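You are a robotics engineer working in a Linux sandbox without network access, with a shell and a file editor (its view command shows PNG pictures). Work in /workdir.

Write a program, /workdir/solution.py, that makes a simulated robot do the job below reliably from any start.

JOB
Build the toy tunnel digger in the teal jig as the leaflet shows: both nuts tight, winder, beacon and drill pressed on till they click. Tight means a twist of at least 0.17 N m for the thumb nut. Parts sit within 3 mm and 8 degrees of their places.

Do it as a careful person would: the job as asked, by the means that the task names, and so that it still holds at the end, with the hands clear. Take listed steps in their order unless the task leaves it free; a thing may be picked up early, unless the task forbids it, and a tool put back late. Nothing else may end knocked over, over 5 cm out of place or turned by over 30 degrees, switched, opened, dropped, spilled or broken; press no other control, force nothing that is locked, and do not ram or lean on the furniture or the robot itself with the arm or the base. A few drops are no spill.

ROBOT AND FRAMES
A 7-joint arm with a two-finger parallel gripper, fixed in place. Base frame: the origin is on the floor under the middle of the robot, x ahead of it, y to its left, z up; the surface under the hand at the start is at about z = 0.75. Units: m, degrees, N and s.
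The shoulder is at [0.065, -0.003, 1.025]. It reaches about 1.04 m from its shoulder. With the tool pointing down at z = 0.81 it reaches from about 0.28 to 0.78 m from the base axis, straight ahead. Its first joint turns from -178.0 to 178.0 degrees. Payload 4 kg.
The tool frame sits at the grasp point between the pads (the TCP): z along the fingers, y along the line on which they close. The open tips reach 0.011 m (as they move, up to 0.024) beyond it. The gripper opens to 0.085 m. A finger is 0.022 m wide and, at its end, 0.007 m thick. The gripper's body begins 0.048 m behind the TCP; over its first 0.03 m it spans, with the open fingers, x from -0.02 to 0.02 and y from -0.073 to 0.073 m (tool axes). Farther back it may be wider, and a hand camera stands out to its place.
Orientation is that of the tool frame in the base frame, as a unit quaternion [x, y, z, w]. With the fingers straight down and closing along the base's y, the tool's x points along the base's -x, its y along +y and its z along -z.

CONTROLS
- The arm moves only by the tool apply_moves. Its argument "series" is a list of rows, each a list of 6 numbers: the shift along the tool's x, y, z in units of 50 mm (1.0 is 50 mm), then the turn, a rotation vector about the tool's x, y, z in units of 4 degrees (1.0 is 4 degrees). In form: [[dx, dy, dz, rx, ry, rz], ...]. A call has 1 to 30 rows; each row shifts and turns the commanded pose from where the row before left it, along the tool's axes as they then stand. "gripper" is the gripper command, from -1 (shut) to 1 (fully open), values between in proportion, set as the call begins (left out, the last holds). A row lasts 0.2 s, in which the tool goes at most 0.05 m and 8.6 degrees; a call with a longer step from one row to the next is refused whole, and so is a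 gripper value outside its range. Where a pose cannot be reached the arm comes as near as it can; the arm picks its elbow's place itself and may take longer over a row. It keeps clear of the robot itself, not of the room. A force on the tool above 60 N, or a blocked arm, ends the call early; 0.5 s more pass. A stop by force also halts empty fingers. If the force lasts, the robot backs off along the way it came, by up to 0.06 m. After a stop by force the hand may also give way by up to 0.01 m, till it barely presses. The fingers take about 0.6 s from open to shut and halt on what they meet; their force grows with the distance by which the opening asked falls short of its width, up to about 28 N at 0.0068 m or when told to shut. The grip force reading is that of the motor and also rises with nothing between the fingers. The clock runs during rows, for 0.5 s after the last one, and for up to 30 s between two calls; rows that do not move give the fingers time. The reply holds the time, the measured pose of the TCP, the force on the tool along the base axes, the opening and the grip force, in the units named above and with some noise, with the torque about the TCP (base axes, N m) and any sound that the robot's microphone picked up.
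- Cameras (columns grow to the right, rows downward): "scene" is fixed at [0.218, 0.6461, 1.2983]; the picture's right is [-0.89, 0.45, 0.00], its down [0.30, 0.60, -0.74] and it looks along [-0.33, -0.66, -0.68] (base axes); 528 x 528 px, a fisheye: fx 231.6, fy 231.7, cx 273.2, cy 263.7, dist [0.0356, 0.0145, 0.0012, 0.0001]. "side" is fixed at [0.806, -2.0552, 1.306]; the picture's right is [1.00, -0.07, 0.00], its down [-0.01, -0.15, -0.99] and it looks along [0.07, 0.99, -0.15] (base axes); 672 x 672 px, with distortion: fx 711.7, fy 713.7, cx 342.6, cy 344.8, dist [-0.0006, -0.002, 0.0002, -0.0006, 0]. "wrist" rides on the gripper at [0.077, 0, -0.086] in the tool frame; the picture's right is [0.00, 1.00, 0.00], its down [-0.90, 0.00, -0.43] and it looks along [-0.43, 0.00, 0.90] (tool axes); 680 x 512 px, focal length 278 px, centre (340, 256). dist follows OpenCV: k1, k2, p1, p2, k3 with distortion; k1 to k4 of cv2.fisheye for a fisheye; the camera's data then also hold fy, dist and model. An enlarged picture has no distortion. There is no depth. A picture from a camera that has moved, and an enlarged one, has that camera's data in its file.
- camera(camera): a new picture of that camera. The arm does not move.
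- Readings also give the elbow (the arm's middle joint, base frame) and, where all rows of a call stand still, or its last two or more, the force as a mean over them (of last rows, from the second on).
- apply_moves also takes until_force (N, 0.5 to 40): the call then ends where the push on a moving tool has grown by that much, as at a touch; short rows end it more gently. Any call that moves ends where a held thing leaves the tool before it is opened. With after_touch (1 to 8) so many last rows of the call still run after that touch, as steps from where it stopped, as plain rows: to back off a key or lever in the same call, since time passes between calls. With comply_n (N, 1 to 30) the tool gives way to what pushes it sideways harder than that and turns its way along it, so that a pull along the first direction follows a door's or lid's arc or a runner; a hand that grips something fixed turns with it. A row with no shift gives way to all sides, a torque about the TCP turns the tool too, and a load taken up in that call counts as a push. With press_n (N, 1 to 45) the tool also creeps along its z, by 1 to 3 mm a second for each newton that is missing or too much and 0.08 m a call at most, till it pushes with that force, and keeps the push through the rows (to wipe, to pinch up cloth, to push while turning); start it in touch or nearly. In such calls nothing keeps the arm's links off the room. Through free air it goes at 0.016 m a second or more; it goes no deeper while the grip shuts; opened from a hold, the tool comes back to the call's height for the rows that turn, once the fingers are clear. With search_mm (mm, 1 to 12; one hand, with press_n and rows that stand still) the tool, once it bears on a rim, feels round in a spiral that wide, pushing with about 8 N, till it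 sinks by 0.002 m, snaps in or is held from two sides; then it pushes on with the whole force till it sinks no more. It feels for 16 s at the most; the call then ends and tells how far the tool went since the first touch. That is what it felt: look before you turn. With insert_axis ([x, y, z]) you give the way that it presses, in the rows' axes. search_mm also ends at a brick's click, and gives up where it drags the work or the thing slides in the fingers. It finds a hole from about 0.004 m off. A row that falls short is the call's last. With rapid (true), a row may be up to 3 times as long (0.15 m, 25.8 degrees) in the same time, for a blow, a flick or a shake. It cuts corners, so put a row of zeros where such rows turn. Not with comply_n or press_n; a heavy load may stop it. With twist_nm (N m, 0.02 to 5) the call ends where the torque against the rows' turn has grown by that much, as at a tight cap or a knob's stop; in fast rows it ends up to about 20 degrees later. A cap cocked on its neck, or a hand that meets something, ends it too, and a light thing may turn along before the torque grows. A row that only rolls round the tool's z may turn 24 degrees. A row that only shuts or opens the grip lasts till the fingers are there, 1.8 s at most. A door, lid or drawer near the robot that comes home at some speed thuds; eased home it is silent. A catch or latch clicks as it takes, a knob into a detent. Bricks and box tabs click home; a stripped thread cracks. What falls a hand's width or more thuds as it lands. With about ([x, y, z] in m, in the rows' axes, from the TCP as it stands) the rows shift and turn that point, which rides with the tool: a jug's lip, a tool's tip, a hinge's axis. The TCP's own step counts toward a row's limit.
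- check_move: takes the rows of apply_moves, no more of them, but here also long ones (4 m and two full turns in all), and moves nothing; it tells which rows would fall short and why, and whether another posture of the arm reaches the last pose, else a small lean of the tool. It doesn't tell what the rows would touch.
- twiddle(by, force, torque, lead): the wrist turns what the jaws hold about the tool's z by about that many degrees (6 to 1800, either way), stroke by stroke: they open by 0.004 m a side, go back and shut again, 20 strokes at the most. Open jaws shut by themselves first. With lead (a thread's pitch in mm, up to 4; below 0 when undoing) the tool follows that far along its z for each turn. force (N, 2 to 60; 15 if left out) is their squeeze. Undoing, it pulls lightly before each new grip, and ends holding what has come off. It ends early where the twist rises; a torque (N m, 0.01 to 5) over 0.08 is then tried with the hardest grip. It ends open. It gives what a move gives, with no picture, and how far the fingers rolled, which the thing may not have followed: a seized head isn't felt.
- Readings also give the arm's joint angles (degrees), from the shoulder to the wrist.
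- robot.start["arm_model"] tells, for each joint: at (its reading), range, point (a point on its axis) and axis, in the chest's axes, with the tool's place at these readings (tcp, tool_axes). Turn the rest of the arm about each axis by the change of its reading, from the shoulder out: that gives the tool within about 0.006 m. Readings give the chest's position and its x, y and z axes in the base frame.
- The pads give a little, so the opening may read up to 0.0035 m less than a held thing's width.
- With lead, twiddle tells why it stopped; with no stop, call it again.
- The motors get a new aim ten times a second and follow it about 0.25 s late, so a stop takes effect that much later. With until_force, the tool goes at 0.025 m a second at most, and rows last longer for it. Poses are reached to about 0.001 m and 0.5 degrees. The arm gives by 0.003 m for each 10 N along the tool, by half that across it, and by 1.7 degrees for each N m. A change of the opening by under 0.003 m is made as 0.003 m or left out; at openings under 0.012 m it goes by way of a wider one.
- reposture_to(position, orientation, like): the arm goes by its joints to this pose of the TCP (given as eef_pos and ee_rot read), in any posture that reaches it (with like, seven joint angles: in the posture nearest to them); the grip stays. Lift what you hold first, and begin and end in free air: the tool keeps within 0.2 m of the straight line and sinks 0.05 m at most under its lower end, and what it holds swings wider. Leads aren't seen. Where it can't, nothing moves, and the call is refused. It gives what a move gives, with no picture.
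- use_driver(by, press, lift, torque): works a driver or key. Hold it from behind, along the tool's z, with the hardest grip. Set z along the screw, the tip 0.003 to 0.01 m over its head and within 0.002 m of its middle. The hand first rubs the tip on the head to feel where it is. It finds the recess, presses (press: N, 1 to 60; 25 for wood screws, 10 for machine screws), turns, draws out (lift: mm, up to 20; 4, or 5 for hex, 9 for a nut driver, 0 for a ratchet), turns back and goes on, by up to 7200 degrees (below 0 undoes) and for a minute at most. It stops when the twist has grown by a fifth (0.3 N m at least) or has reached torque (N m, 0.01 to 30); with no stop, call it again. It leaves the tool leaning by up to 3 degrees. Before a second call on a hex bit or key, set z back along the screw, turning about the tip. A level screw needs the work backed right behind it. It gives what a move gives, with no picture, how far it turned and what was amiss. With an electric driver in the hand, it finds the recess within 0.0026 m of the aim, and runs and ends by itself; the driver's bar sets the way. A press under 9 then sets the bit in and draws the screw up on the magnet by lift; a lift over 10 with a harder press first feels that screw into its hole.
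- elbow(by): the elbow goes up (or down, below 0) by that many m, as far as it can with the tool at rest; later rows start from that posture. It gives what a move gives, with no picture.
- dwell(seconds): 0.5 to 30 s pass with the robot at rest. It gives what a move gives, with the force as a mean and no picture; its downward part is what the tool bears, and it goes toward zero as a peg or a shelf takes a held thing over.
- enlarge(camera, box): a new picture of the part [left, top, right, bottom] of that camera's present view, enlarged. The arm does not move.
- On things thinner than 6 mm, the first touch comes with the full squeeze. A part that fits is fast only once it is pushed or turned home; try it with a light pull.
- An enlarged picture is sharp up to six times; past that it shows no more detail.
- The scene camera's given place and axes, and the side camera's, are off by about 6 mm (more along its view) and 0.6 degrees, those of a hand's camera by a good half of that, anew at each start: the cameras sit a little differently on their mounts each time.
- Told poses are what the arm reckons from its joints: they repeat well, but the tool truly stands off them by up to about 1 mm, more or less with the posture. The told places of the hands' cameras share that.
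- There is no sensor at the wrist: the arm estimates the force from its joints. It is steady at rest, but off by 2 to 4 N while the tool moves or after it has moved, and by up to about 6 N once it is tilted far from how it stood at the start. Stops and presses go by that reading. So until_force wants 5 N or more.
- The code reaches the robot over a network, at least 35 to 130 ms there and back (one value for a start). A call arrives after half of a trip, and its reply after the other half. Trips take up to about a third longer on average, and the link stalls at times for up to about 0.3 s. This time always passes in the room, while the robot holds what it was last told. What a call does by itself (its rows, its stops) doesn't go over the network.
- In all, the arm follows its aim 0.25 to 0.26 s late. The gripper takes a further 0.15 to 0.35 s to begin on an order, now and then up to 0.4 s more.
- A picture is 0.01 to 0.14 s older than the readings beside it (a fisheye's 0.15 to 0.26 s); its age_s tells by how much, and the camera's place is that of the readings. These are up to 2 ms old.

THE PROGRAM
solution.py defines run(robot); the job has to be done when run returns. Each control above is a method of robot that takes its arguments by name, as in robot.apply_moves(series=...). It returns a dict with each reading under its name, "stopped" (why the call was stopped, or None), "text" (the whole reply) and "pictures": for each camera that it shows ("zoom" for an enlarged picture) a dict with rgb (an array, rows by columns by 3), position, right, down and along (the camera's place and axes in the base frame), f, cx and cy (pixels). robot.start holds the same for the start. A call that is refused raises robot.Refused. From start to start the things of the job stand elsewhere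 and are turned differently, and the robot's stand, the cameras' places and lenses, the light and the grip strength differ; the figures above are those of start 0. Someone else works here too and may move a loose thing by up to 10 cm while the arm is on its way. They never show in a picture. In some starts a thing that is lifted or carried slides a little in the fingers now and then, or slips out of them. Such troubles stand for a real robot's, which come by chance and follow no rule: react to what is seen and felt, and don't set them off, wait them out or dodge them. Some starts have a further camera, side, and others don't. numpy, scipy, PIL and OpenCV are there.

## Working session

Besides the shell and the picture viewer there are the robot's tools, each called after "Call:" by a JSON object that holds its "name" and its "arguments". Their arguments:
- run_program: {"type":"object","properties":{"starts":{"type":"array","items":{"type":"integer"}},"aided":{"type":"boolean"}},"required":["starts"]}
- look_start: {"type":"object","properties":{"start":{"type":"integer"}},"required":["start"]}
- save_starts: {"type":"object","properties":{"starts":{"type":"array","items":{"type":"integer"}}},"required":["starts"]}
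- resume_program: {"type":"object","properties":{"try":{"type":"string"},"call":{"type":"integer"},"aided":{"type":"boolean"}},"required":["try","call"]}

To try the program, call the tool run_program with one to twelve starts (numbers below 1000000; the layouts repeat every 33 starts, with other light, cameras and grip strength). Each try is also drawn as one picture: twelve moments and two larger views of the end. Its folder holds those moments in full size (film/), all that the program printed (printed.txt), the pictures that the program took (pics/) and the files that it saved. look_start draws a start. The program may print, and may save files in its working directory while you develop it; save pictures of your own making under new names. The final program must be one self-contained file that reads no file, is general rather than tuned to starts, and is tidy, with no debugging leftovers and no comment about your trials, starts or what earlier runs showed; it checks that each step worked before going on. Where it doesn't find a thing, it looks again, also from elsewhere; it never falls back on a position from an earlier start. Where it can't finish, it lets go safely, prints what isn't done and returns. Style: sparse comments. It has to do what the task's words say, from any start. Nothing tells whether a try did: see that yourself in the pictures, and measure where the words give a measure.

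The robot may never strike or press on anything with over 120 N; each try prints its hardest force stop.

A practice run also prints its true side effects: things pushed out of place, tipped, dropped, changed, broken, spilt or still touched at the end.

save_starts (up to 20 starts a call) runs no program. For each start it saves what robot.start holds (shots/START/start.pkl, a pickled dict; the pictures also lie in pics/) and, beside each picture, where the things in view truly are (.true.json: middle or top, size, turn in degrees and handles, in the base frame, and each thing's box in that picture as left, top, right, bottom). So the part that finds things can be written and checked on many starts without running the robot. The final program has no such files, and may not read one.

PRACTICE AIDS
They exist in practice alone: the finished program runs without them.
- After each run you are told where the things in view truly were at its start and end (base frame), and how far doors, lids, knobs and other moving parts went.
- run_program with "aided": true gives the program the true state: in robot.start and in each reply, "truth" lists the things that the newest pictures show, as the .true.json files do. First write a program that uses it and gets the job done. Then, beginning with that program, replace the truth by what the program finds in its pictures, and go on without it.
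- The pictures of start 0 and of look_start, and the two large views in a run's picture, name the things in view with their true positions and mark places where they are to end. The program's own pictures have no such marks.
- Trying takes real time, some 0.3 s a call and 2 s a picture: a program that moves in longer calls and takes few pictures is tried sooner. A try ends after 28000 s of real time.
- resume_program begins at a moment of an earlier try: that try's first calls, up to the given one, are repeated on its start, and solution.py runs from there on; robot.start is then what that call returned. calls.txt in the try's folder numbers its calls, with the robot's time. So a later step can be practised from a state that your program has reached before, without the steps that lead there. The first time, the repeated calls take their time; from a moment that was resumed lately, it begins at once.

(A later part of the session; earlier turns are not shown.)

```bash
cd /workdir/dev && cat s5_kinds.py s6_plan.py
```

```text
# ---------------------------------------------------------------- kinds of part and ways to hold them

Grip = collections.namedtuple('Grip', 'tool width cost final')
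PITCHES = (0, 12, -12, 24, -24, 36, -36, 48, -48)


def pinch(point, across, z, width, past, cost, final):
    """The two tool poses on a part (mm) that come along z and shut along across, with the finger tips past a point."""
    centre = np.array(point) * MM + z * (past * MM - finger_reach(width * MM))
    return [Grip(pose(centre, np.c_[np.cross(y, z), y, z]), width * MM, cost, final) for y in (across, -across)]


def pinches(point, across, width, depths, pitches=PITCHES, cost=0.0, final=True):
    return [g for (k, depth), pitch in itertools.product(enumerate(depths), pitches)
            for g in pinch(point, across, rot(across, pitch) @ -EZ, width, depth - 8 * abs(np.sin(np.radians(pitch))),
                           cost + 0.4 * k + abs(pitch) / 40, final)]


def low_pinch(point, across, z, width, stands, cost):
    """A pinch that covers as much round a point as it can while the finger tips stay off the bench."""
    x = np.cross(across, z)
    sides, pasts = np.mgrid[-9:9.1:0.5, 0:6.1:0.5].reshape(2, -1)
    tips = (point + np.outer(sides, x) + np.outer(pasts, z)) * MM
    cover = np.minimum(pasts, 11 - np.abs(sides)) - 0.01 * np.abs(sides)
    for T in stands:
        if T[2, :3] @ z < -0.45:
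            lowest = apply(T, tips)[:, 2] - (11 * abs(T[2, :3] @ x) + (width / 2 + 7) * abs(T[2, :3] @ across)) * MM
            cover[lowest < 1.9 * MM] = -np.inf
    k = cover.argmax()
    return pinch(point + sides[k] * x, across, z, width, pasts[k], cost + 1.5 - cover[k] / 6, False) if cover[k] > 0 else []


def turns(step, axis=EZ, about=(0, 0, 0)):
    return [nudge(np.eye(4), np.r_[0, 0, 0, np.radians(a) * axis], np.array(about) * MM) for a in np.arange(0, 359, step)]


def pinches_round(point, width, depths, **options):
    return [g for a in range(0, 180, 30) for g in pinches(point, rot(EZ, a) @ EY, width, depths, **options)]


def pinches_by_corners(point, diagonal, depths, angles):
    return [g for a in angles for g in pinches(point, rot(EZ, a) @ EY, diagonal * np.cos(np.radians(wrap(a - 45, 90))), depths,
                                               cost=2 + abs(wrap(a - 45, 90)) / 15, final=False)]


class Kind:
    """alike: the moves that leave a part as good as it was; period: the turn about z after which it looks the same."""

    def __init__(self, shape, grips, alike=(np.eye(4),), period=360, stand=np.eye(4), count=1, falls=()):
        self.shape, self.grips, self.alike = shape, grips, np.array(alike)
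        self.period, self.stands, self.count = period, [stand], count
        for fall in falls:
            self.add_fall(*fall)

    def resting(self, R):
        return pose(-(self.shape.corners @ R[2]).min() * EZ, R)

    def add_fall(self, axis, by, point, width, before=0):
        """A way in which the part can lie when it has fallen over, with grips to shift it, turn it round or tip it back to before."""
        R = rot(axis, by)
        T, last = self.resting(R), self.resting(rot(axis, before)) if before else self.stands[0]
        self.stands.append(T)
        for pitch in np.sign(-by) * np.array([126, 108, 90, 70, 56, 45, 36]) - before:
            if abs(pitch + by) < 60:
                self.grips += low_pinch(point, axis, rot(axis, pitch) @ -EZ, width, (last, T), 0)
        lengthwise = unit(np.cross(axis, R[2]))
        ends = self.shape.corners @ lengthwise / MM
        middle = point + lengthwise * ((ends.max() + ends.min()) / 2 - point @ lengthwise)
        for pitch in (0, 18, -18, 36, -36) * int(np.ptp(ends) < 70):
            self.grips += low_pinch(middle, lengthwise, rot(lengthwise, pitch) @ -R[2], np.ptp(ends), [T], 2)

    def period_at(self, T):
        return self.period if T[2, 2] > 0.97 else 360

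    def attitudes(self):
        """Turns spread evenly over the ways in which the part can come to lie, and the angle between neighbours."""
        for step in (8, 11, 15, 20):
            k, kept = np.arange(41253 // step ** 2), [self.stands[0][2, :3]]
            z = 1 - (2 * k + 1) / len(k)
            for up in np.c_[np.sqrt(1 - z * z)[:, None] * np.c_[np.cos(2.4 * k), np.sin(2.4 * k)], z]:
                fresh = (self.alike[:, :3, :3] @ up @ np.transpose(kept)).max() < np.cos(np.radians(0.7 * step))
                if fresh and (len(self.stands) > 1 or angle(up, kept[0]) < 36):
                    kept.append(up)
            if len(kept) * 360 / step < 2000 and np.radians(step) * self.shape.radius > 5 * MM:
                break
        return [rot(EZ, yaw) @ turn_onto(up, EZ) for up in kept for yaw in range(0, 360, step)], step


def gear_kind(colour, teeth, r, hub, toppled):
    """A toppled gear is turned a quarter back, from where it tips onto its face by itself."""
    axis = rot(EZ, 180 / teeth) @ EY
    return Kind(gear_shape(colour, teeth, r, hub), pinches((0, 0, 15), EY, 2 * hub, (6.5,)), turns(360 / teeth), 360 / teeth,
                falls=[(axis, toppled - 85, (0, 0, 15), 2 * hub), (axis, toppled, (0, 0, 3), 2 * r - 0.5, toppled - 85)])


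def make_kinds():
    spun, half = turns(15), turns(180)
    along_body = [(x, abs(x) / 40) for x in (0, -15, 15, -40, 40, -70, 70)]
    return {
        'shell': Kind(shell_shape(),
                      [g for x, cost in along_body for g in pinches((x, 0, 17), EY, 56, (9,), cost=cost)]
                      + [g for y in (-18.5, 18.5) for g in pinches_round((19, y, 33), 8, (5.5,), cost=3)]),
        'chassis': Kind(chassis_shape(),
                        [g for x, cost in along_body for g in pinches((x, 0, 22), EY, 56, (8,), cost=cost)]
                        + pinches_round((0, 0, 52), 6, (12,), cost=2.5)),
        'drill': Kind(drill_shape(), pinches((3, 0, 0), EY, 70.1, (2, -3), (0, 9, -9, 18, -18)), turns(60, EX),
                      stand=pose((0, 0, 33.23 * MM), rot(EY, 18.62) @ rot(EX, 30))),
        'axle': Kind(axle_shape(),
                     pinches((0, 37.3, 22), EY, 12.4, (4,), (0,)) + pinches((0, 37.3, 0), EX, 53.8, (7,), cost=1.5, final=False)
                     + pinches((0, 0, 0), EX, 6, (7,), cost=1, final=False),
                     [A @ B for A in half for B in turns(10, EY)], 180, pose((0, 0, 26.9 * MM)), 2, [(EX, 90, (0, 37.3, 0), 53.8)]),
        'cab': Kind(cab_shape(), pinches((0, 0, 14), EY, 44, (8,)) + pinches_by_corners((0, 0, 14), 62.2, (8,), (33, 45, 57)),
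                    turns(90), 90, falls=[(EY, 90, (0, 0, 14), 44), (EY, 162.5, (0, 0, 10), 44, 90)]),
        'shaft': Kind(shaft_shape(),
                      pinches((42, 0, 0), EY, 14, (6,), PITCHES[:5]) + pinches((-46, 0, 0), EY, 22, (5,), PITCHES[:5], cost=0.6),
                      turns(10, EX), stand=pose((0, 0, 22 * MM)), falls=[(EY, 0.9, (42, 0, 0), 14)]),
        'red gear': gear_kind('red', 18, 19.1, 7, 126.4),
        'blue gear': gear_kind('blue', 14, 15.7, 6.2, 119.6),
        'seat': Kind(seat_shape(), pinches((0, 0, 12), EY, 24, (4.5,)) + pinches((0, 0, 12), EX, 24, (4.5,), cost=0.3)
                     + pinches_by_corners((0, 0, 12), 32.7, (4.5,), (30, 45, 60, 120, 135, 150)),
                     falls=[(axis, by, (0, 0, 11), 24) for axis in (EX, EY) for by in (90, -90)] + [(EY, 138.4, (0, 0, 5), 24, 90)]),
        'nut': Kind(nut_shape(), pinches((0, 0, 10), EY, 24.8, (5,)), spun, 0, count=2,
                    falls=[(EY, 90, (0, 0, 12), 24.8), (EY, 180, (0, 0, 2), 24.8, 90)]),
        'beacon': Kind(beacon_shape(), pinches((0, 0, 9), EY, 18, (6,)), spun, 0, falls=[(EY, 90, (0, 0, 13), 18)]),
        'pipe': Kind(pipe_shape(), pinches((0, 0, 36), EY, 14, (11, 3)), spun, 0, count=2, falls=[(EY, 92, (0, 0, 26), 14)]),
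        'motor': Kind(motor_shape(), pinches((0, 0, 38), EY, 32, (6,)) + pinches((0, 0, 38), EX, 36, (6,), cost=0.2), half, 180,
                      falls=[(EY, 90, (0, 0, 26), 32), (EX, 90, (0, 0, 26), 36)]),
        'winder': Kind(winder_shape(), pinches((0, 0, 26), EY, 4.8, (8,)) + pinches((0, 0, 26), EX, 29.8, (7,), cost=1),
                       half, 180, falls=[(EX, 99.3, (0, 1.5, 27), 29.8)]),
    }


class Thing:
    def __init__(self, name, shape, T, kind=None):
        self.name, self.shape, self.pose, self.kind = name, shape, T, kind


def bodies(things):
    return [(t.shape, t.pose) for t in things]


def nearby(pairs, point, distance):
    return [(shape, T) for shape, T in pairs if np.linalg.norm(np.clip(point, *shape.bounds(T)) - point) < distance]


def pinpoint(views, shape, period, starts, spread, known, keep=4):
    """Searches the level round each start, through all turns about the upright; returns scored poses, best first."""
    step = max(1.5 * MM, shape.radius / 14)
    turn = np.degrees(1.6 * step / shape.radius)
    rough, found = [], []
    for T in starts:
        shown, others = seeing(views, shape, T, 4), nearby(known, T[:3, 3], 0.15)
        if shown:
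            poses = turned(shape, T, np.arange(0, period or 1, turn))
            rough += [(*r, shown, others) for r in best_of(shown[:1], shape, poses, grid(spread, step), 0.7 * step, others, 3)]
    for _, T, shown, others in sorted(rough, key=lambda r: -r[0])[:keep]:
        finer = turned(shape, T, np.arange(-2, 3) * turn / 3 if period else [0])
        _, T = best_of(shown[:2], shape, finer, grid(step, step / 3), 0.3 * step, others)[0]
        T = fit(shown, shape, T, (5, 5, 0.6, 0, 0, 10 if period else 0), others, reaches=(step / MM / 2 + 0.7, 1.2, 0.8))
        score, count = agreement(shown, shape, T, others)
        if clearance(shape, T, others) > -2.5 * MM:
            whole = max(view.inside(view.project(apply(T, shape.corners))).mean() for view in shown)
            found.append((score * count / (count + 10) * min(1, 0.3 + whole), T))
    return sorted(found, key=lambda f: -f[0])


def discover(views, kind, stand, area, known):
    """Scored poses at which a part of this kind seems to stand apart from all that is known."""
    shape = kind.shape
    middle = apply(stand, shape.middle)
    spots = likely_spots(views, shape, area, middle[2], known, 16 if shape.solids[0].colour in PLAIN else 6)
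    return pinpoint(views, shape, kind.period_at(stand), [shifted(stand, p - middle) for p in spots], np.clip(0.8 * shape.radius, 0.014, 0.055), known, 10)


def resting_on(shape, T, others):
    """Whether a part touches something without being sunk in it; pegs in its holes don't count."""
    pts = apply(T, shape.probes)
    depths = np.min([other.depth(apply(inv(place), pts)) for other, place in others], 0)
    return np.percentile(depths, 4) > -2 * MM and clearance(shape, T, others) < 3 * MM


def rummage(views, kind, point, spread, known, bench):
    """Searches round a point for a part that lies anyhow on or against other things; returns scored poses, best first."""
    shape, (attitudes, turn) = kind.shape, kind.attitudes()
    others, step = nearby(known, point, spread + 2 * shape.radius), max(2 * MM, 0.4 * np.radians(turn) * shape.radius)
    views = [view.apart_from(others) for view in views]
    lens, top = views[0].cam[:3, 3], max([other.bounds(T)[1][2] for other, T in others], default=BENCH)
    rough = []
    for z in np.arange(BENCH + 0.022, top + 0.03, 0.04):
        centre = point + (lens - point) * (z - point[2]) / (lens[2] - point[2])
        poses = [pose(centre - R @ shape.middle, R) for R in attitudes]
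        for score, T in best_of(views[:1], shape, poses, grid(spread, step), 0.7 * step, keep=600, most=100):
            middle = apply(T, shape.middle)
            turned_back = np.radians(rotvec(turn_onto(centre - lens, middle - lens)))
            rough.append((score, unit(middle - lens), nudge(T, np.r_[0, 0, 0, turned_back], middle)))
    rays, ranged = [], []
    for _, ray, T in sorted(rough, key=lambda r: -r[0]):
        if len(rays) < 120 and sum(angle(ray, other) < 1.5 for other in rays) < 30:
            rays.append(ray)
            ranged += best_of(views, shape, [T], grid(0.03, step, [ray]), 0.7 * step)
    found = []
    for _, T in sorted(ranged, key=lambda r: -r[0])[:14]:
        if sum(gap(T, other)[0] < 2 * step for _, other in found) > 4:
            continue
        for fine in (0.5, 0.25):
            poses = [nudge(T, np.r_[0, 0, 0, np.radians(a)], apply(T, shape.middle)) for a in grid(fine * turn, fine * turn, np.eye(3))]
            _, T = best_of(views, shape, poses, grid(2 * fine * step, fine * step, np.eye(3)), fine * step, most=120)[0]
        T = fit(views, shape, T, (4, 4, 4, 8, 8, 8), others, reaches=(step / MM / 2 + 1, 1.8, 1.3, 0.9, 0.6))
        score, count = agreement(views, shape, T, others)
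        if resting_on(shape, T, [*others, bench]):
            found.append((score * count / (count + 10), T))
    return sorted(found, key=lambda f: -f[0])


# ---------------------------------------------------------------- planning

HOVER = 0.05
ROOMY = 0.008
Stance = collections.namedtuple('Stance', 'cost turn opening')
Plan = collections.namedtuple('Plan', 'cost grip pick place target')
NO_PLAN = Plan(np.inf, None, None, None, None)


class Site:
    """A pose of a part and the best way for the hand to hold it there with each grip; exit is the way out of a fitting."""

    def __init__(self, kind, T, obstacles, bench, exit=None):
        self.kind, self.pose, self.bench, self.exit = kind, T, bench, exit
        self.obstacles = nearby(obstacles, T[:3, 3], 0.45)
        self.tools = T @ kind.alike @ np.array([g.tool for g in kind.grips])[:, None]
        self.strains = strain(self.tools)
        if exit is not None:
            self.strains[np.linalg.norm(wrist_of(self.tools) + exit - SHOULDER, axis=-1) > FULL_REACH + 0.008] += 6
        self.stance = functools.cache(self.find_stance)

    def crowding(self, T, width, opening):
        back = -HOVER * T[:3, 2] if self.exit is None else self.exit
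        shut, wide = hand_shape(width), hand_shape(opening)
        if clearance(shut, T, [self.bench], 1.5 * MM) < 1.5 * MM or clearance(wide, T, [(self.kind.shape, self.pose)], MM) < MM:
            return np.inf
        least = clearance(shut, T, self.obstacles, ROOMY)
        for share in (0, 0.3, 0.65, 1):
            least = clearance(wide, shifted(T, share * back), self.obstacles, least)
            if least < 0.1 * MM:
                return np.inf
        return 3 * (1 - least / ROOMY) ** 2 + 5 * ramp(least, 1.1 * MM, 0)

    def find_stance(self, i):
        width, best = self.kind.grips[i].width, Stance(np.inf, None, None)
        for k in np.argsort(self.strains[i]):
            for spare, extra in ((14 * MM, 0), (6.5 * MM, 0.6)) if self.exit is None else ((6 * MM, 0),):
                cost, opening = self.strains[i, k] + extra, min(width + spare, 0.085)
                if cost < best.cost - 0.1:
                    cost += self.crowding(self.tools[i, k], width, opening)
                    if cost < best.cost:
                        best = Stance(cost, self.kind.alike[k], opening)
        return best

    def has_grip(self, most):
        return any(self.stance(i).cost < most for i in np.argsort(self.strains.min(1)))


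def first_move(sites):
    """The first move in the cheapest chain that takes a part from the first site to the last, by way of any of the others."""
    grips, goal = sites[0].kind.grips, len(sites) - 1
    own = np.array([g.cost + 2 for g in grips])
    costs = np.array([site.strains.min(1) for site in sites])
    costs[goal, [not g.final for g in grips]] = np.inf
    while True:
        to_go = np.r_[np.full(goal, np.inf), 0]
        for _ in range(4):
            onward = costs + to_go[:, None]
            totals = costs + own + onward.min(0)
            to_go = np.r_[totals.min(1)[:goal], 0]
        if to_go[0] == np.inf:
            return NO_PLAN
        chain = [(0, totals[0].argmin())]
        while len(chain) < 8 and (site := onward[:, chain[-1][1]].argmin()) != goal:
            chain += [(site, chain[-1][1]), (site, totals[site].argmin())]
        chain.append((goal, chain[-1][1]))
        # Costs start as hopes; a site is searched for clashes only once the best chain runs through it.
        for site, grip in [chain[0], *chain[:0:-1]]:
            if costs[site, grip] != sites[site].stance(grip).cost:
                costs[site, grip] = sites[site].stance(grip).cost
                break
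        else:
            target, grip = sites[chain[1][0]], chain[1][1]
            return Plan(to_go[0], grips[grip], sites[0].stance(grip), target.stance(grip), target)


def free_spots(kind, stand, area, obstacles, near, period):
    """Poses in which a part could rest on the bench, apart from other things and handy for the arm."""
    (frame, lo, hi), cell, found = area, 0.004, []
    size = np.int32((hi - lo) / cell)
    free = np.pad(np.ones(size[::-1] - 4, np.uint8), 2)
    for shape, T in obstacles:
        for solid in shape.solids:
            cv2.fillConvexPoly(free, cv2.convexHull(np.int32((apply(inv(frame) @ T, solid.pts)[:, :2] - lo) / cell)), 0)
    room = cv2.distanceTransform(free, cv2.DIST_L2, 5) * cell
    cells = np.mgrid[:size[0]:3, :size[1]:3].reshape(2, -1).T
    pts = apply(frame, np.c_[lo + (cells + 0.5) * cell, np.zeros(len(cells))])
    handy = 2 * np.abs(np.linalg.norm((pts - SHOULDER)[:, :2], axis=1) - 0.52) + 0.5 * np.linalg.norm(pts - near, axis=1)
    centred = shifted(stand, -apply(stand, kind.shape.middle) * [1, 1, 0])
    for yaw in np.arange(0, period or 1, 30):
        outline = np.unique(np.rint(apply(flat(0, 0, 0, yaw) @ centred, kind.shape.probes)[:, :2] / cell).astype(int), axis=0)
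        at = (cells[:, None] + outline).clip(0, size - 1)
        least = room[at[..., 1], at[..., 0]].min(1)
        costs = np.where(least > 0.014, handy + ramp(least, 0.045, 0.01), np.inf)
        for _ in range(3):
            if np.isfinite(costs.min()):
                found.append(flat(*pts[costs.argmin()], yaw_of(frame) + yaw) @ centred)
                costs[np.linalg.norm(pts - found[-1][:3, 3], axis=1) < 0.08] = np.inf
    return found


def route(start, target, load, obstacles, aside, step):
    """A path that stays as low as the obstacles allow; load holds (shape, pose in the tool frame) pairs."""
    def lift(T, margin):
        for height in np.arange(0, 0.32, 0.012):
            up = within_reach(shifted(T, height * EZ))
            if all(clearance(shape, up @ at, obstacles, margin) >= margin for shape, at in load):
                return height
        return np.inf

    best, least = None, np.inf
    for (margin, cost), corners in itertools.product(((0.016, 0), (0.006, 0.2)), ([start, target], [start, *aside, target])):
        if cost + sum(gap(*pair)[0] for pair in zip(corners, corners[1:])) < least - 0.15:
            ways = (swing(corners, step, 8, upright) for upright in (0, 0.4, 0.8))
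            path = next((way for way in ways if passable([within_reach(T) for T in way[1:-1]] or [target])), None)
            if path is None:
                continue
            lifts = np.array([0, *[lift(T, margin) for T in path], 0])
            lifts = np.max([lifts[:-2], lifts[1:-1], lifts[2:]], 0)
            if np.isfinite(lifts).all():
                path = [start, *[within_reach(shifted(T, h * EZ)) for T, h in zip(path, lifts)], target]
                cost += sum(gap(*pair)[0] for pair in zip(path, path[1:]))
                if cost < least:
                    best, least = path, cost
    return best and [T for a, b in zip(best, best[1:]) if max(gap(a, b)) > 1e-4 for T in line(a, b, 1.1 * step, 8.4)]
```

```bash
cd /workdir/dev && cat s7_bench.py
```

```text
# ---------------------------------------------------------------- seeing and handling things on the bench

class Trouble(Exception):
    """A step went wrong in a way that another try may mend."""


class Blocked(Trouble):
    """The hand can't get at a part."""

    def __init__(self, thing):
        super().__init__(f'no grip on the {thing.name}')
        self.thing = thing


class Lost(Exception):
    """The job can't go on."""


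class Workplace:
    def __init__(self, robot):
        self.arm, self.kinds = Arm(robot), make_kinds()
        self.things, self.walls = [], []
        self.jig = self.area = self.held = self.held_width = self.grip = self.opening = None
        self.bench = block((-1.5, 1.5), (-1.5, 1.5), (-0.05, 0)), flat(0, 0, BENCH)
        self.clutter = block((-1.5, 1.5), (-1.5, 1.5), (0, 0.07)), flat(0, 0, BENCH)

    def known(self, *without):
        return bodies(t for t in self.things if t not in without)

    def site(self, thing, T, exit=None):
        return Site(thing.kind, T, self.known(thing) + self.walls, self.bench, exit)

    def travel(self, target):
        arm = self.arm
        load = [(hand_shape(arm.width), np.eye(4))] + ([(self.held.shape, inv(self.grip))] if self.held else [])
        obstacles = [(bulk(shape), T) for shape, T in self.known(self.held)] + self.walls + [self.bench if self.held else self.clutter]
        frame = self.jig.pose if self.jig else np.eye(4)
        for _ in range(3):
            aside = [shifted(T, -frame[:3, 1] * max(apply(inv(frame), T[:3, 3])[1] + 0.07, 0)) for T in (arm.aim, target)]
            path = route(arm.aim, target, load, obstacles, aside, 0.025 if self.held else 0.04)
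            if path is None:
                raise Trouble('no free way')
            if arm.glide(path):
                return
            log('glide stopped', arm.reply['stopped'], gap(arm.tool, target), arm.reply['joint angles'], arm.sounds)  #D
            if self.held:
                self.mind_hold()
            if arm.reply['stopped'] and 'left the tool' not in arm.reply['stopped']:
                break
        raise Trouble('the arm was stopped on its way')

    def gaze(self, point, distance, lean=10, spin=0, side=0):
        """Points the camera at a place; tells whether the arm could."""
        obstacles = self.known() + self.walls + [self.bench]
        for more in (0, 8, 16, 25, 35):
            T = self.arm.facing(point, distance, lean + more, spin, side)
            if np.isfinite(strain(T)) and clearance(hand_shape(self.arm.width), T, obstacles) >= 0.02:
                self.travel(T)
                return True
        return False

    def patch(self, u, v, height=0.0):
        return self.arm.photo(apply(self.jig.pose, box(u, v, (0, height))), 0.005)

    def find_jig(self):
        arm, shape = self.arm, jig_shape()
        ahead = azimuth(arm.tool[:3, 3])
        for side in (0, 40, -40):
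            point = SHOULDER * [1, 1, 0] + rot(EZ, ahead + side) @ [0.6, 0, BENCH]
            if not self.gaze(point, 0.5, 20):
                continue
            view = arm.photo()
            pixels = view.smooth(2.0).reshape(-1, 3)
            white = np.median(pixels[pixels.min(1) > np.percentile(pixels.min(1), 75)], 0)
            arm.white = 255 * white / white.max()
            area = flat(*point), np.full(2, -0.5), np.full(2, 0.5)
            starts = [flat(*p[:2], BENCH, azimuth(p) - 90 + a) for p in likely_spots([view], shape, area, 0.025, [], 3)
                      for a in range(-60, 61, 5)]
            for _, T in best_of([view], shape, starts, grid(0.03, 0.005), 0.005):
                T = fit([view], shape, T, (30, 30, 5, 0, 0, 10), reaches=(6, 4, 3, 2))
                log('jig', T[:3, 3], yaw_of(T), agreement([view], shape, T))  #D
                if agreement([view], shape, T)[0] > 0.25:
                    self.jig = Thing('jig', shape, T)
                    self.things += [self.jig, Thing('leaflet', leaflet_shape(), T @ flat(0, 0.085, 0))]
                    return
        raise Trouble('the jig was not found')

    def sweep(self):
        """Enlarged pictures that cover the bench."""
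        views = []
        for u in (0.38, 0.03, -0.28):
            if self.gaze(apply(self.jig.pose, (u, 0.01, 0)), 0.5):
                views += [self.patch((u - 0.185, u + 0.185), (v - 0.1, v + 0.1)) for v in (-0.15, 0.02, 0.19)]
        return views

    def measure_up(self):
        """Calibrates the camera on the jig, then finds the leaflet, the bench's edges and the parts."""
        jig, leaflet = self.things
        views = self.sweep()
        stands = [seeing(views, jig.shape, jig.pose, 1)]
        for spin, aside, distance in ((90, 0, 0.27), (0, -0.13, 0.24), (0, 0.13, 0.24), (-90, 0, 0.27)):
            if self.gaze(apply(jig.pose, (aside, 0, 0.03)), distance, 0, spin):
                stands.append([self.patch((0, u), (-0.055, 0.055), 0.03) for u in (-0.115, 0.115)])
        for _ in range(2):
            frame = jig.pose = calibrate(self.arm, stands, jig.shape, jig.pose)
        log('mount', (self.arm.mount - TOLD_MOUNT)[:3, 3] / MM, rotvec(self.arm.mount[:3, :3] @ TOLD_MOUNT[:3, :3].T), [round(agreement(v, jig.shape, frame)[0], 2) for v in stands], 'jig', frame[:3, 3], yaw_of(frame))  #D

        starts = [frame @ flat(0, 0.09, 0, a) for a in range(-8, 9, 2)]
        shifts = grid(0.1, 0.005, (frame[:3, 0], 0.4 * frame[:3, 1]))
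        score, T = best_of(views, leaflet.shape, starts, shifts, 0.004, bodies([jig]))[0]
        leaflet.pose = fit(views, leaflet.shape, T, (20, 20, 1, 0, 0, 4), bodies([jig]), reaches=(6, 4, 3, 2, 1.5))
        left, front, back = [bench_edge(views, frame, outward, span, self.known())
                             for outward, span in ((-EX, (-0.25, 0.15)), (-EY, (-0.3, 0.4)), (EY, (-0.55, 0.35)))]
        log('leaflet', score, (inv(frame) @ leaflet.pose)[:3, 3], yaw_of(inv(frame) @ leaflet.pose), 'edges', left, front, back)  #D
        self.area = frame, np.array([-left, -front]), np.array([0.7, back])
        self.walls = [(block((-left - 0.5, -left - 0.1), (-1, 1), (0, 1)), frame),
                      (block((-1, 1), (back + 0.03, back + 0.5), (0, 1)), frame)]

        self.take_stock(views)

    def take_stock(self, views):
        doubtful = []
        for name, kind in self.kinds.items():
            found = discover(views, kind, kind.stands[0], self.area, self.known())
            for _ in range(kind.count):
                found = [f for f in found if clearance(kind.shape, f[1], self.known()) > -2.5 * MM]
                log('found', name, [round(f[0], 2) for f in found[:2]], found and (inv(self.jig.pose) @ found[0][1])[:2, 3])  #D
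                score, T = found[0] if found else (0, self.jig.pose)
                thing = Thing(name, kind.shape, T, kind)
                (self.things if score > 0.2 else doubtful).append(thing)
        for thing in doubtful:
            self.things.append(thing)
            self.search(thing)
        shaft = next(t for t in self.things if t.name == 'shaft')
        self.things.append(Thing('rest', rest_shape(), flat(*shaft.pose[:2, 3], BENCH, yaw_of(shaft.pose))))

    def inspect(self, thing):
        """Measures a standing part from close by; tells whether it is there."""
        shape, others = thing.shape, nearby(self.known(thing), thing.pose[:3, 3], 0.2)
        views = [self.arm.photo(apply(thing.pose, shape.corners), 0.015)]
        period, fits = thing.kind.period_at(thing.pose), []
        for k, start in enumerate(turned(shape, thing.pose, np.arange(0, period or 1, 90))):
            T = settle(views, shape, start, 8 * MM, min(np.degrees(5 * MM / shape.radius), period / 2), others)
            score, count = agreement(views, shape, T, others)
            fits.append((score * (0.93 if k else 1), count, T))
        score, count, T = max(fits, key=lambda f: f[0])
        log('inspect', thing.name, [round(f[0], 2) for f in fits], count, 'moved', (T - thing.pose)[:3, 3] / MM, gap(T, thing.pose)[1])  #D
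        shot(views[0], [(shape, T)], others, 'inspect ' + thing.name)  #D
        if score < 0.3 or count < 20:
            return False
        thing.pose = T
        return True

    def study(self, thing, point, spread):
        """Works out from close pictures how a part lies round a point; tells whether it is there."""
        kind, shape, views, known = thing.kind, thing.shape, [], self.known()
        half = spread + min(shape.radius, 0.08)
        for lean, side in ((0, 0), (10, 28), (10, -28), (35, 0)):
            if len(views) < 3 and self.gaze(point, 0.19 + half, lean, 0, side):
                views.append(self.arm.photo(point + grid(half, half, (EX, EY, 0.5 * EZ))))
        starts = [shifted(stand, np.r_[(point - apply(stand, shape.middle))[:2], BENCH]) for stand in kind.stands]
        found = [f for T in starts for f in pinpoint(views, shape, kind.period_at(T), [T], spread, known)]
        if views and nearby(known, point, half) and all(score < 0.55 for score, _ in found):
            found += [(0.88 * score, T) for score, T in rummage(views, kind, point, spread, known, self.bench)]
        score, T = max(found, key=lambda f: f[0], default=(0, None))
        log('study', thing.name, len(views), spread, sorted([round(f[0], 2) for f in found])[::-1][:12], T is not None and (angle(T[:3, 2], EZ), apply(inv(self.jig.pose) @ T, shape.middle)))  #D
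        [shot(v, [(shape, T)] if score else [], nearby(known, point, 0.1), 'study ' + thing.name, k) for k, v in enumerate(views)]  #D
        if score > 0.3:
            thing.pose = T
        return score > 0.3

    def leads(self, thing):
        """Places (point, spread) where a missing part may be: round its last place, on the toy, then all over the bench."""
        kind, centre = thing.kind, np.r_[apply(thing.pose, thing.shape.middle)[:2], BENCH]
        area = self.area[0], self.area[1] - [0.08, 0], self.area[2]

        def shown(views, most):
            found = sorted([f for stand in kind.stands for f in discover(views, kind, stand, area, self.known())], key=lambda f: -f[0])
            log('search', thing.name, len(views), [(round(f[0], 2), (f[1][:3, 3] - centre) / MM) for f in found[:3]])  #D
            return [(apply(T, kind.shape.middle), max(0.012, 0.4 * kind.shape.radius))
                    for score, T in found[:most] if score > max(0.1, 0.45 * found[0][0])]
        for spin in (0, 70):
            if self.gaze(centre, 0.36, 0, spin):
                corners = apply(flat(*centre, yaw_of(self.arm.tool)), box((-0.11, 0.11), (-0.14, 0.14), (0, 0)))
                yield from shown([self.arm.photo(corners)], 4)
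            if nearby(self.known(), centre + 0.02 * EZ, 0.07):
                yield centre + 0.035 * EZ, 0.07
        yield from shown(self.sweep(), 8)
        for u in (-0.07, 0.07):
            yield apply(self.jig.pose, (u, 0, 0.05)), 0.07

    def search(self, thing):
        tried = []
        self.things.remove(thing)
        try:
            for point, spread in self.leads(thing):
                if not any(np.linalg.norm(point - p) < 0.012 and spread <= s for p, s in tried):
                    tried.append((point, spread))
                    if self.study(thing, point, spread):
                        return
        finally:
            self.things.append(thing)
        raise Lost(f'the {thing.name} was not found')

    def spots(self, thing, obstacles=()):
        """Sites on free parts of the bench for a part: upright, lying as it does now, or halfway back from upside down."""
        kind, T, obstacles = thing.kind, thing.pose, [*self.known(thing), *obstacles]
        leans = [angle(kind.alike[:, :3, :3] @ S[2, :3], T[2, :3]).min() for S in kind.stands]
        stands = [S for S, lean in zip(kind.stands[1:], leans[1:]) if lean < (95 if leans[0] > 110 else 50)]
        stands += kind.stands[:thing.name != 'shaft']
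        return [self.site(thing, spot) for S in stands for spot in free_spots(kind, S, self.area, obstacles, T[:3, 3], kind.period_at(S))]

    def plan(self, thing, goal):
        """A way to take a part to the goal site, or else to a place on the bench from which it can be taken further."""
        source = self.site(thing, thing.pose)
        plan = first_move([source, goal])
        if plan.cost > 6:
            plan = first_move([source, *self.spots(thing), goal])
        if not plan.grip:
            raise Blocked(thing)
        return plan

    def pick(self, thing, goal):
        """Takes a part off the bench; returns the plan by which it is held."""
        arm = self.arm
        for _ in range(5):
            plan = self.plan(thing, goal)
            grip = plan.pick.turn @ plan.grip.tool
            log('plan', thing.name, plan.cost, plan.grip.cost, plan.pick.cost, plan.place.cost, plan.target is goal, 'tilt', angle((thing.pose @ grip)[:3, 2], -EZ), 'roll', posture(thing.pose @ grip)[2])  #D
            before = thing.pose
            self.travel(before @ grip @ flat(0, 0, -HOVER))
            arm.open_to(plan.pick.opening)
            if not self.inspect(thing):
                self.search(thing)
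            elif np.all(np.less(gap(before @ grip, thing.pose @ grip), (4 * MM, 5))):
                break
        else:
            raise Trouble(f'the {thing.name} would not keep still')
        T = thing.pose @ grip
        arm.steer(T @ flat(0, 0, -0.02), T, 0.004)
        if gap(T, arm.tool)[0] < 3 * MM and self.seize(thing, plan.grip.width):
            offset = apply(inv(T), arm.tool[:3, 3]) * [1, 0, 1]
            self.grip, self.opening = plan.place.turn @ plan.grip.tool @ pose(offset), plan.place.opening
            arm.run(line(arm.aim, within_reach(shifted(arm.aim, 0.02 * EZ)), 0.007))
            self.mind_hold()
            return plan
        log('not gripped', gap(T, arm.tool), arm.width)  #D
        thing.kind.grips = [g._replace(cost=g.cost + 1.5) if g is plan.grip else g for g in thing.kind.grips]
        arm.open_to(plan.pick.opening)
        arm.run(line(arm.aim, T @ flat(0, 0, -HOVER), 0.02))
        raise Trouble(f'the {thing.name} was not gripped')

    def seize(self, thing, width):
        self.arm.open_to(0)
        self.arm.emptied = False
        if max(width - 4 * MM, 0.6 * width) < self.arm.width < width + 3 * MM:
            self.held, self.held_width = thing, self.arm.width
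        return self.held is not None

    def holding(self):
        return self.held is not None and self.arm.width > 0.5 * self.held_width and not self.arm.emptied

    def mind_hold(self):
        if not self.holding():
            raise Trouble(f'the {self.held.name} slipped out')

    def check_hold(self, view):
        """Measures how the held part sits in the fingers: as it was gripped, sunk and swung by its weight, slid or twisted.
        Tells whether it could be made out."""
        arm, shape, tool = self.arm, self.held.shape, self.arm.tool
        self.mind_hold()
        expected, closing, centre = tool @ inv(self.grip), tool[:3, 1], tool[:3, 3]
        others, down = nearby(self.known(self.held), centre, 0.15), unit(closing * closing[2] - EZ)
        axes, ray = np.c_[np.cross(closing, down), closing, down], unit(centre - view.cam[:3, 3])
        swung = [nudge(expected, np.r_[0, 0, 0, np.radians(a) * closing], centre) for a in np.arange(-30, 31, 2.0)]
        sunk = best_of([view], shape, swung, grid(0.008, 0.001, [down]) + 0.007 * down, 0.6 * MM, others)[0][1]
        slid = best_of([view], shape, [shifted(T, z * down) for T in swung for z in (0, 0.006)],
                       grid(0.01, 0.001, (axes[:, 0], 0.2 * closing)), 0.6 * MM, others)[0][1]
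        found = []
        for start, slack, odds in ((expected, (0.7, 0.5, 0.05, 1, 1, 1), 1), (sunk, (0.1, 0.5, 3, 1.5, 4, 1.5), 0.88),
                                   (slid, (3, 0.5, 3, 1.5, 4, 1.5), 0.78)):
            T = fit([view], shape, start, slack, others, axes, about=centre)
            # One picture tells little about depth, so a small error of it must not count against a pose.
            score = max(agreement([view], shape, shifted(T, s * MM * ray), others)[0] for s in np.linspace(-2.4, 2.4, 5))
            aside, _, lower = (apply(T @ inv(expected), centre) - centre) @ axes
            found.append((score * min(odds, 0.6 if lower < -1.2 * MM else 0.78 if abs(aside) > 1.6 * MM else 1), T))
        if all(score < 0.3 for score, _ in found):
            turns = itertools.product(range(-21, 22, 3), range(-60, 61, 6), (-8, -4, 0, 4, 8))
            poses = [nudge(expected, np.r_[0, 0, 0, axes @ np.radians(a)], centre) for a in turns]
            shifts = grid(0.012, 0.0015, (axes[:, 0], down)) + 0.006 * down
            for _, T in best_of([view], shape, poses, shifts, 1.3 * MM, keep=6, most=100):
                T = fit([view], shape, T, (3, 2, 3, 4, 4, 4), others, axes, about=centre)
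                found.append((0.7 * agreement([view], shape, T, others)[0], T))
        score, T = max(found, key=lambda f: f[0])
        log('hold', *sum([[s, (inv(tool) @ X @ self.grip)[:3, 3] / MM, round(rotvec((inv(tool) @ X @ self.grip)[:3, :3])[1], 1), '|'] for s, X in found[:3]], []), 'w', arm.width / MM, 'SLID' * (T is not found[0][1]), *([score, rotvec((inv(tool) @ T @ self.grip)[:3, :3])] if len(found) > 3 else []))  #D
        len(found) > 3 and shot(view, [(shape, T)], others, 'twisted', 't')  #D
        if score > 0.12:
            self.grip, self.held.pose = inv(T) @ tool, T
        return score > 0.2

    def let_go(self, exit):
        arm = self.arm
        self.held.pose, self.held = arm.tool @ inv(self.grip), None
        arm.run([arm.tool], rest=1)
        arm.open_to(self.opening)
        arm.run(line(arm.aim, within_reach(shifted(arm.aim, exit)), 0.012), rest=1)

    def set_down(self, T):
        arm, thing = self.arm, self.held
        self.travel(within_reach(shifted(T @ self.grip, 0.025 * EZ)))
        before = self.grip
        self.check_hold(arm.photo(apply(arm.tool @ inv(self.grip), thing.shape.corners), 0.015))
        obstacles = self.known(thing) + self.walls + [self.bench]
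        if not (workable(T @ self.grip) and clearance(hand_shape(self.opening), T @ self.grip, obstacles) > 0):
            T = T @ before @ inv(self.grip)
            T = shifted(T, (BENCH - apply(T, thing.shape.corners)[:, 2].min()) * EZ)
        arm.feel(shifted(T @ self.grip, 0.008 * EZ), 0.005) and arm.feel(shifted(T @ self.grip, -2 * MM * EZ))
        self.let_go(0.04 * EZ)
        thing.pose = T

    def bring(self, thing, goal):
        """Takes hold of a part so that it can go to the goal site, setting it down for a new grip where need be."""
        for _ in range(5):
            plan = self.pick(thing, goal)
            if plan.target is goal:
                return
            self.set_down(plan.target.pose)
        raise Trouble(f'no good grip on the {thing.name}')

    def resting_place(self):
        """Where the held part can be put on the bench: in one of its stands if the hand can do that, else as it hangs."""
        thing, tool = self.held, self.arm.tool
        thing.pose = tool @ inv(self.grip)
        hanging = thing.kind.resting(turn_onto(thing.pose[2, :3], EZ))
        obstacles = self.known(thing) + self.walls + [self.bench]
        for places in ([site.pose @ S for site in self.spots(thing) for S in thing.kind.alike],
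                       free_spots(thing.kind, hanging, self.area, self.known(thing), tool[:3, 3], period=360)):
            for T in sorted(places, key=lambda T: strain(T @ self.grip) + 2 * gap(T, tool)[0]):
                if np.isfinite(strain(T @ self.grip)) and clearance(hand_shape(self.opening), T @ self.grip, obstacles) > 0.5 * MM:
                    return T
        raise Lost(f'there is no room to put the {thing.name} down')

    def recover(self):
        """Empties the hand: a held part goes back onto the bench, a lost one is looked for."""
        thing, arm = self.held, self.arm
        if self.holding():
            self.set_down(self.resting_place())
        elif thing:
            log('DROPPED', thing.name, apply(inv(self.jig.pose), arm.tool[:3, 3]), arm.sounds)  #D
            self.held, thing.pose = None, arm.tool @ inv(self.grip)
            thing.pose = flat(*thing.pose[:2, 3], BENCH) @ thing.kind.stands[0]
            self.search(thing)
```

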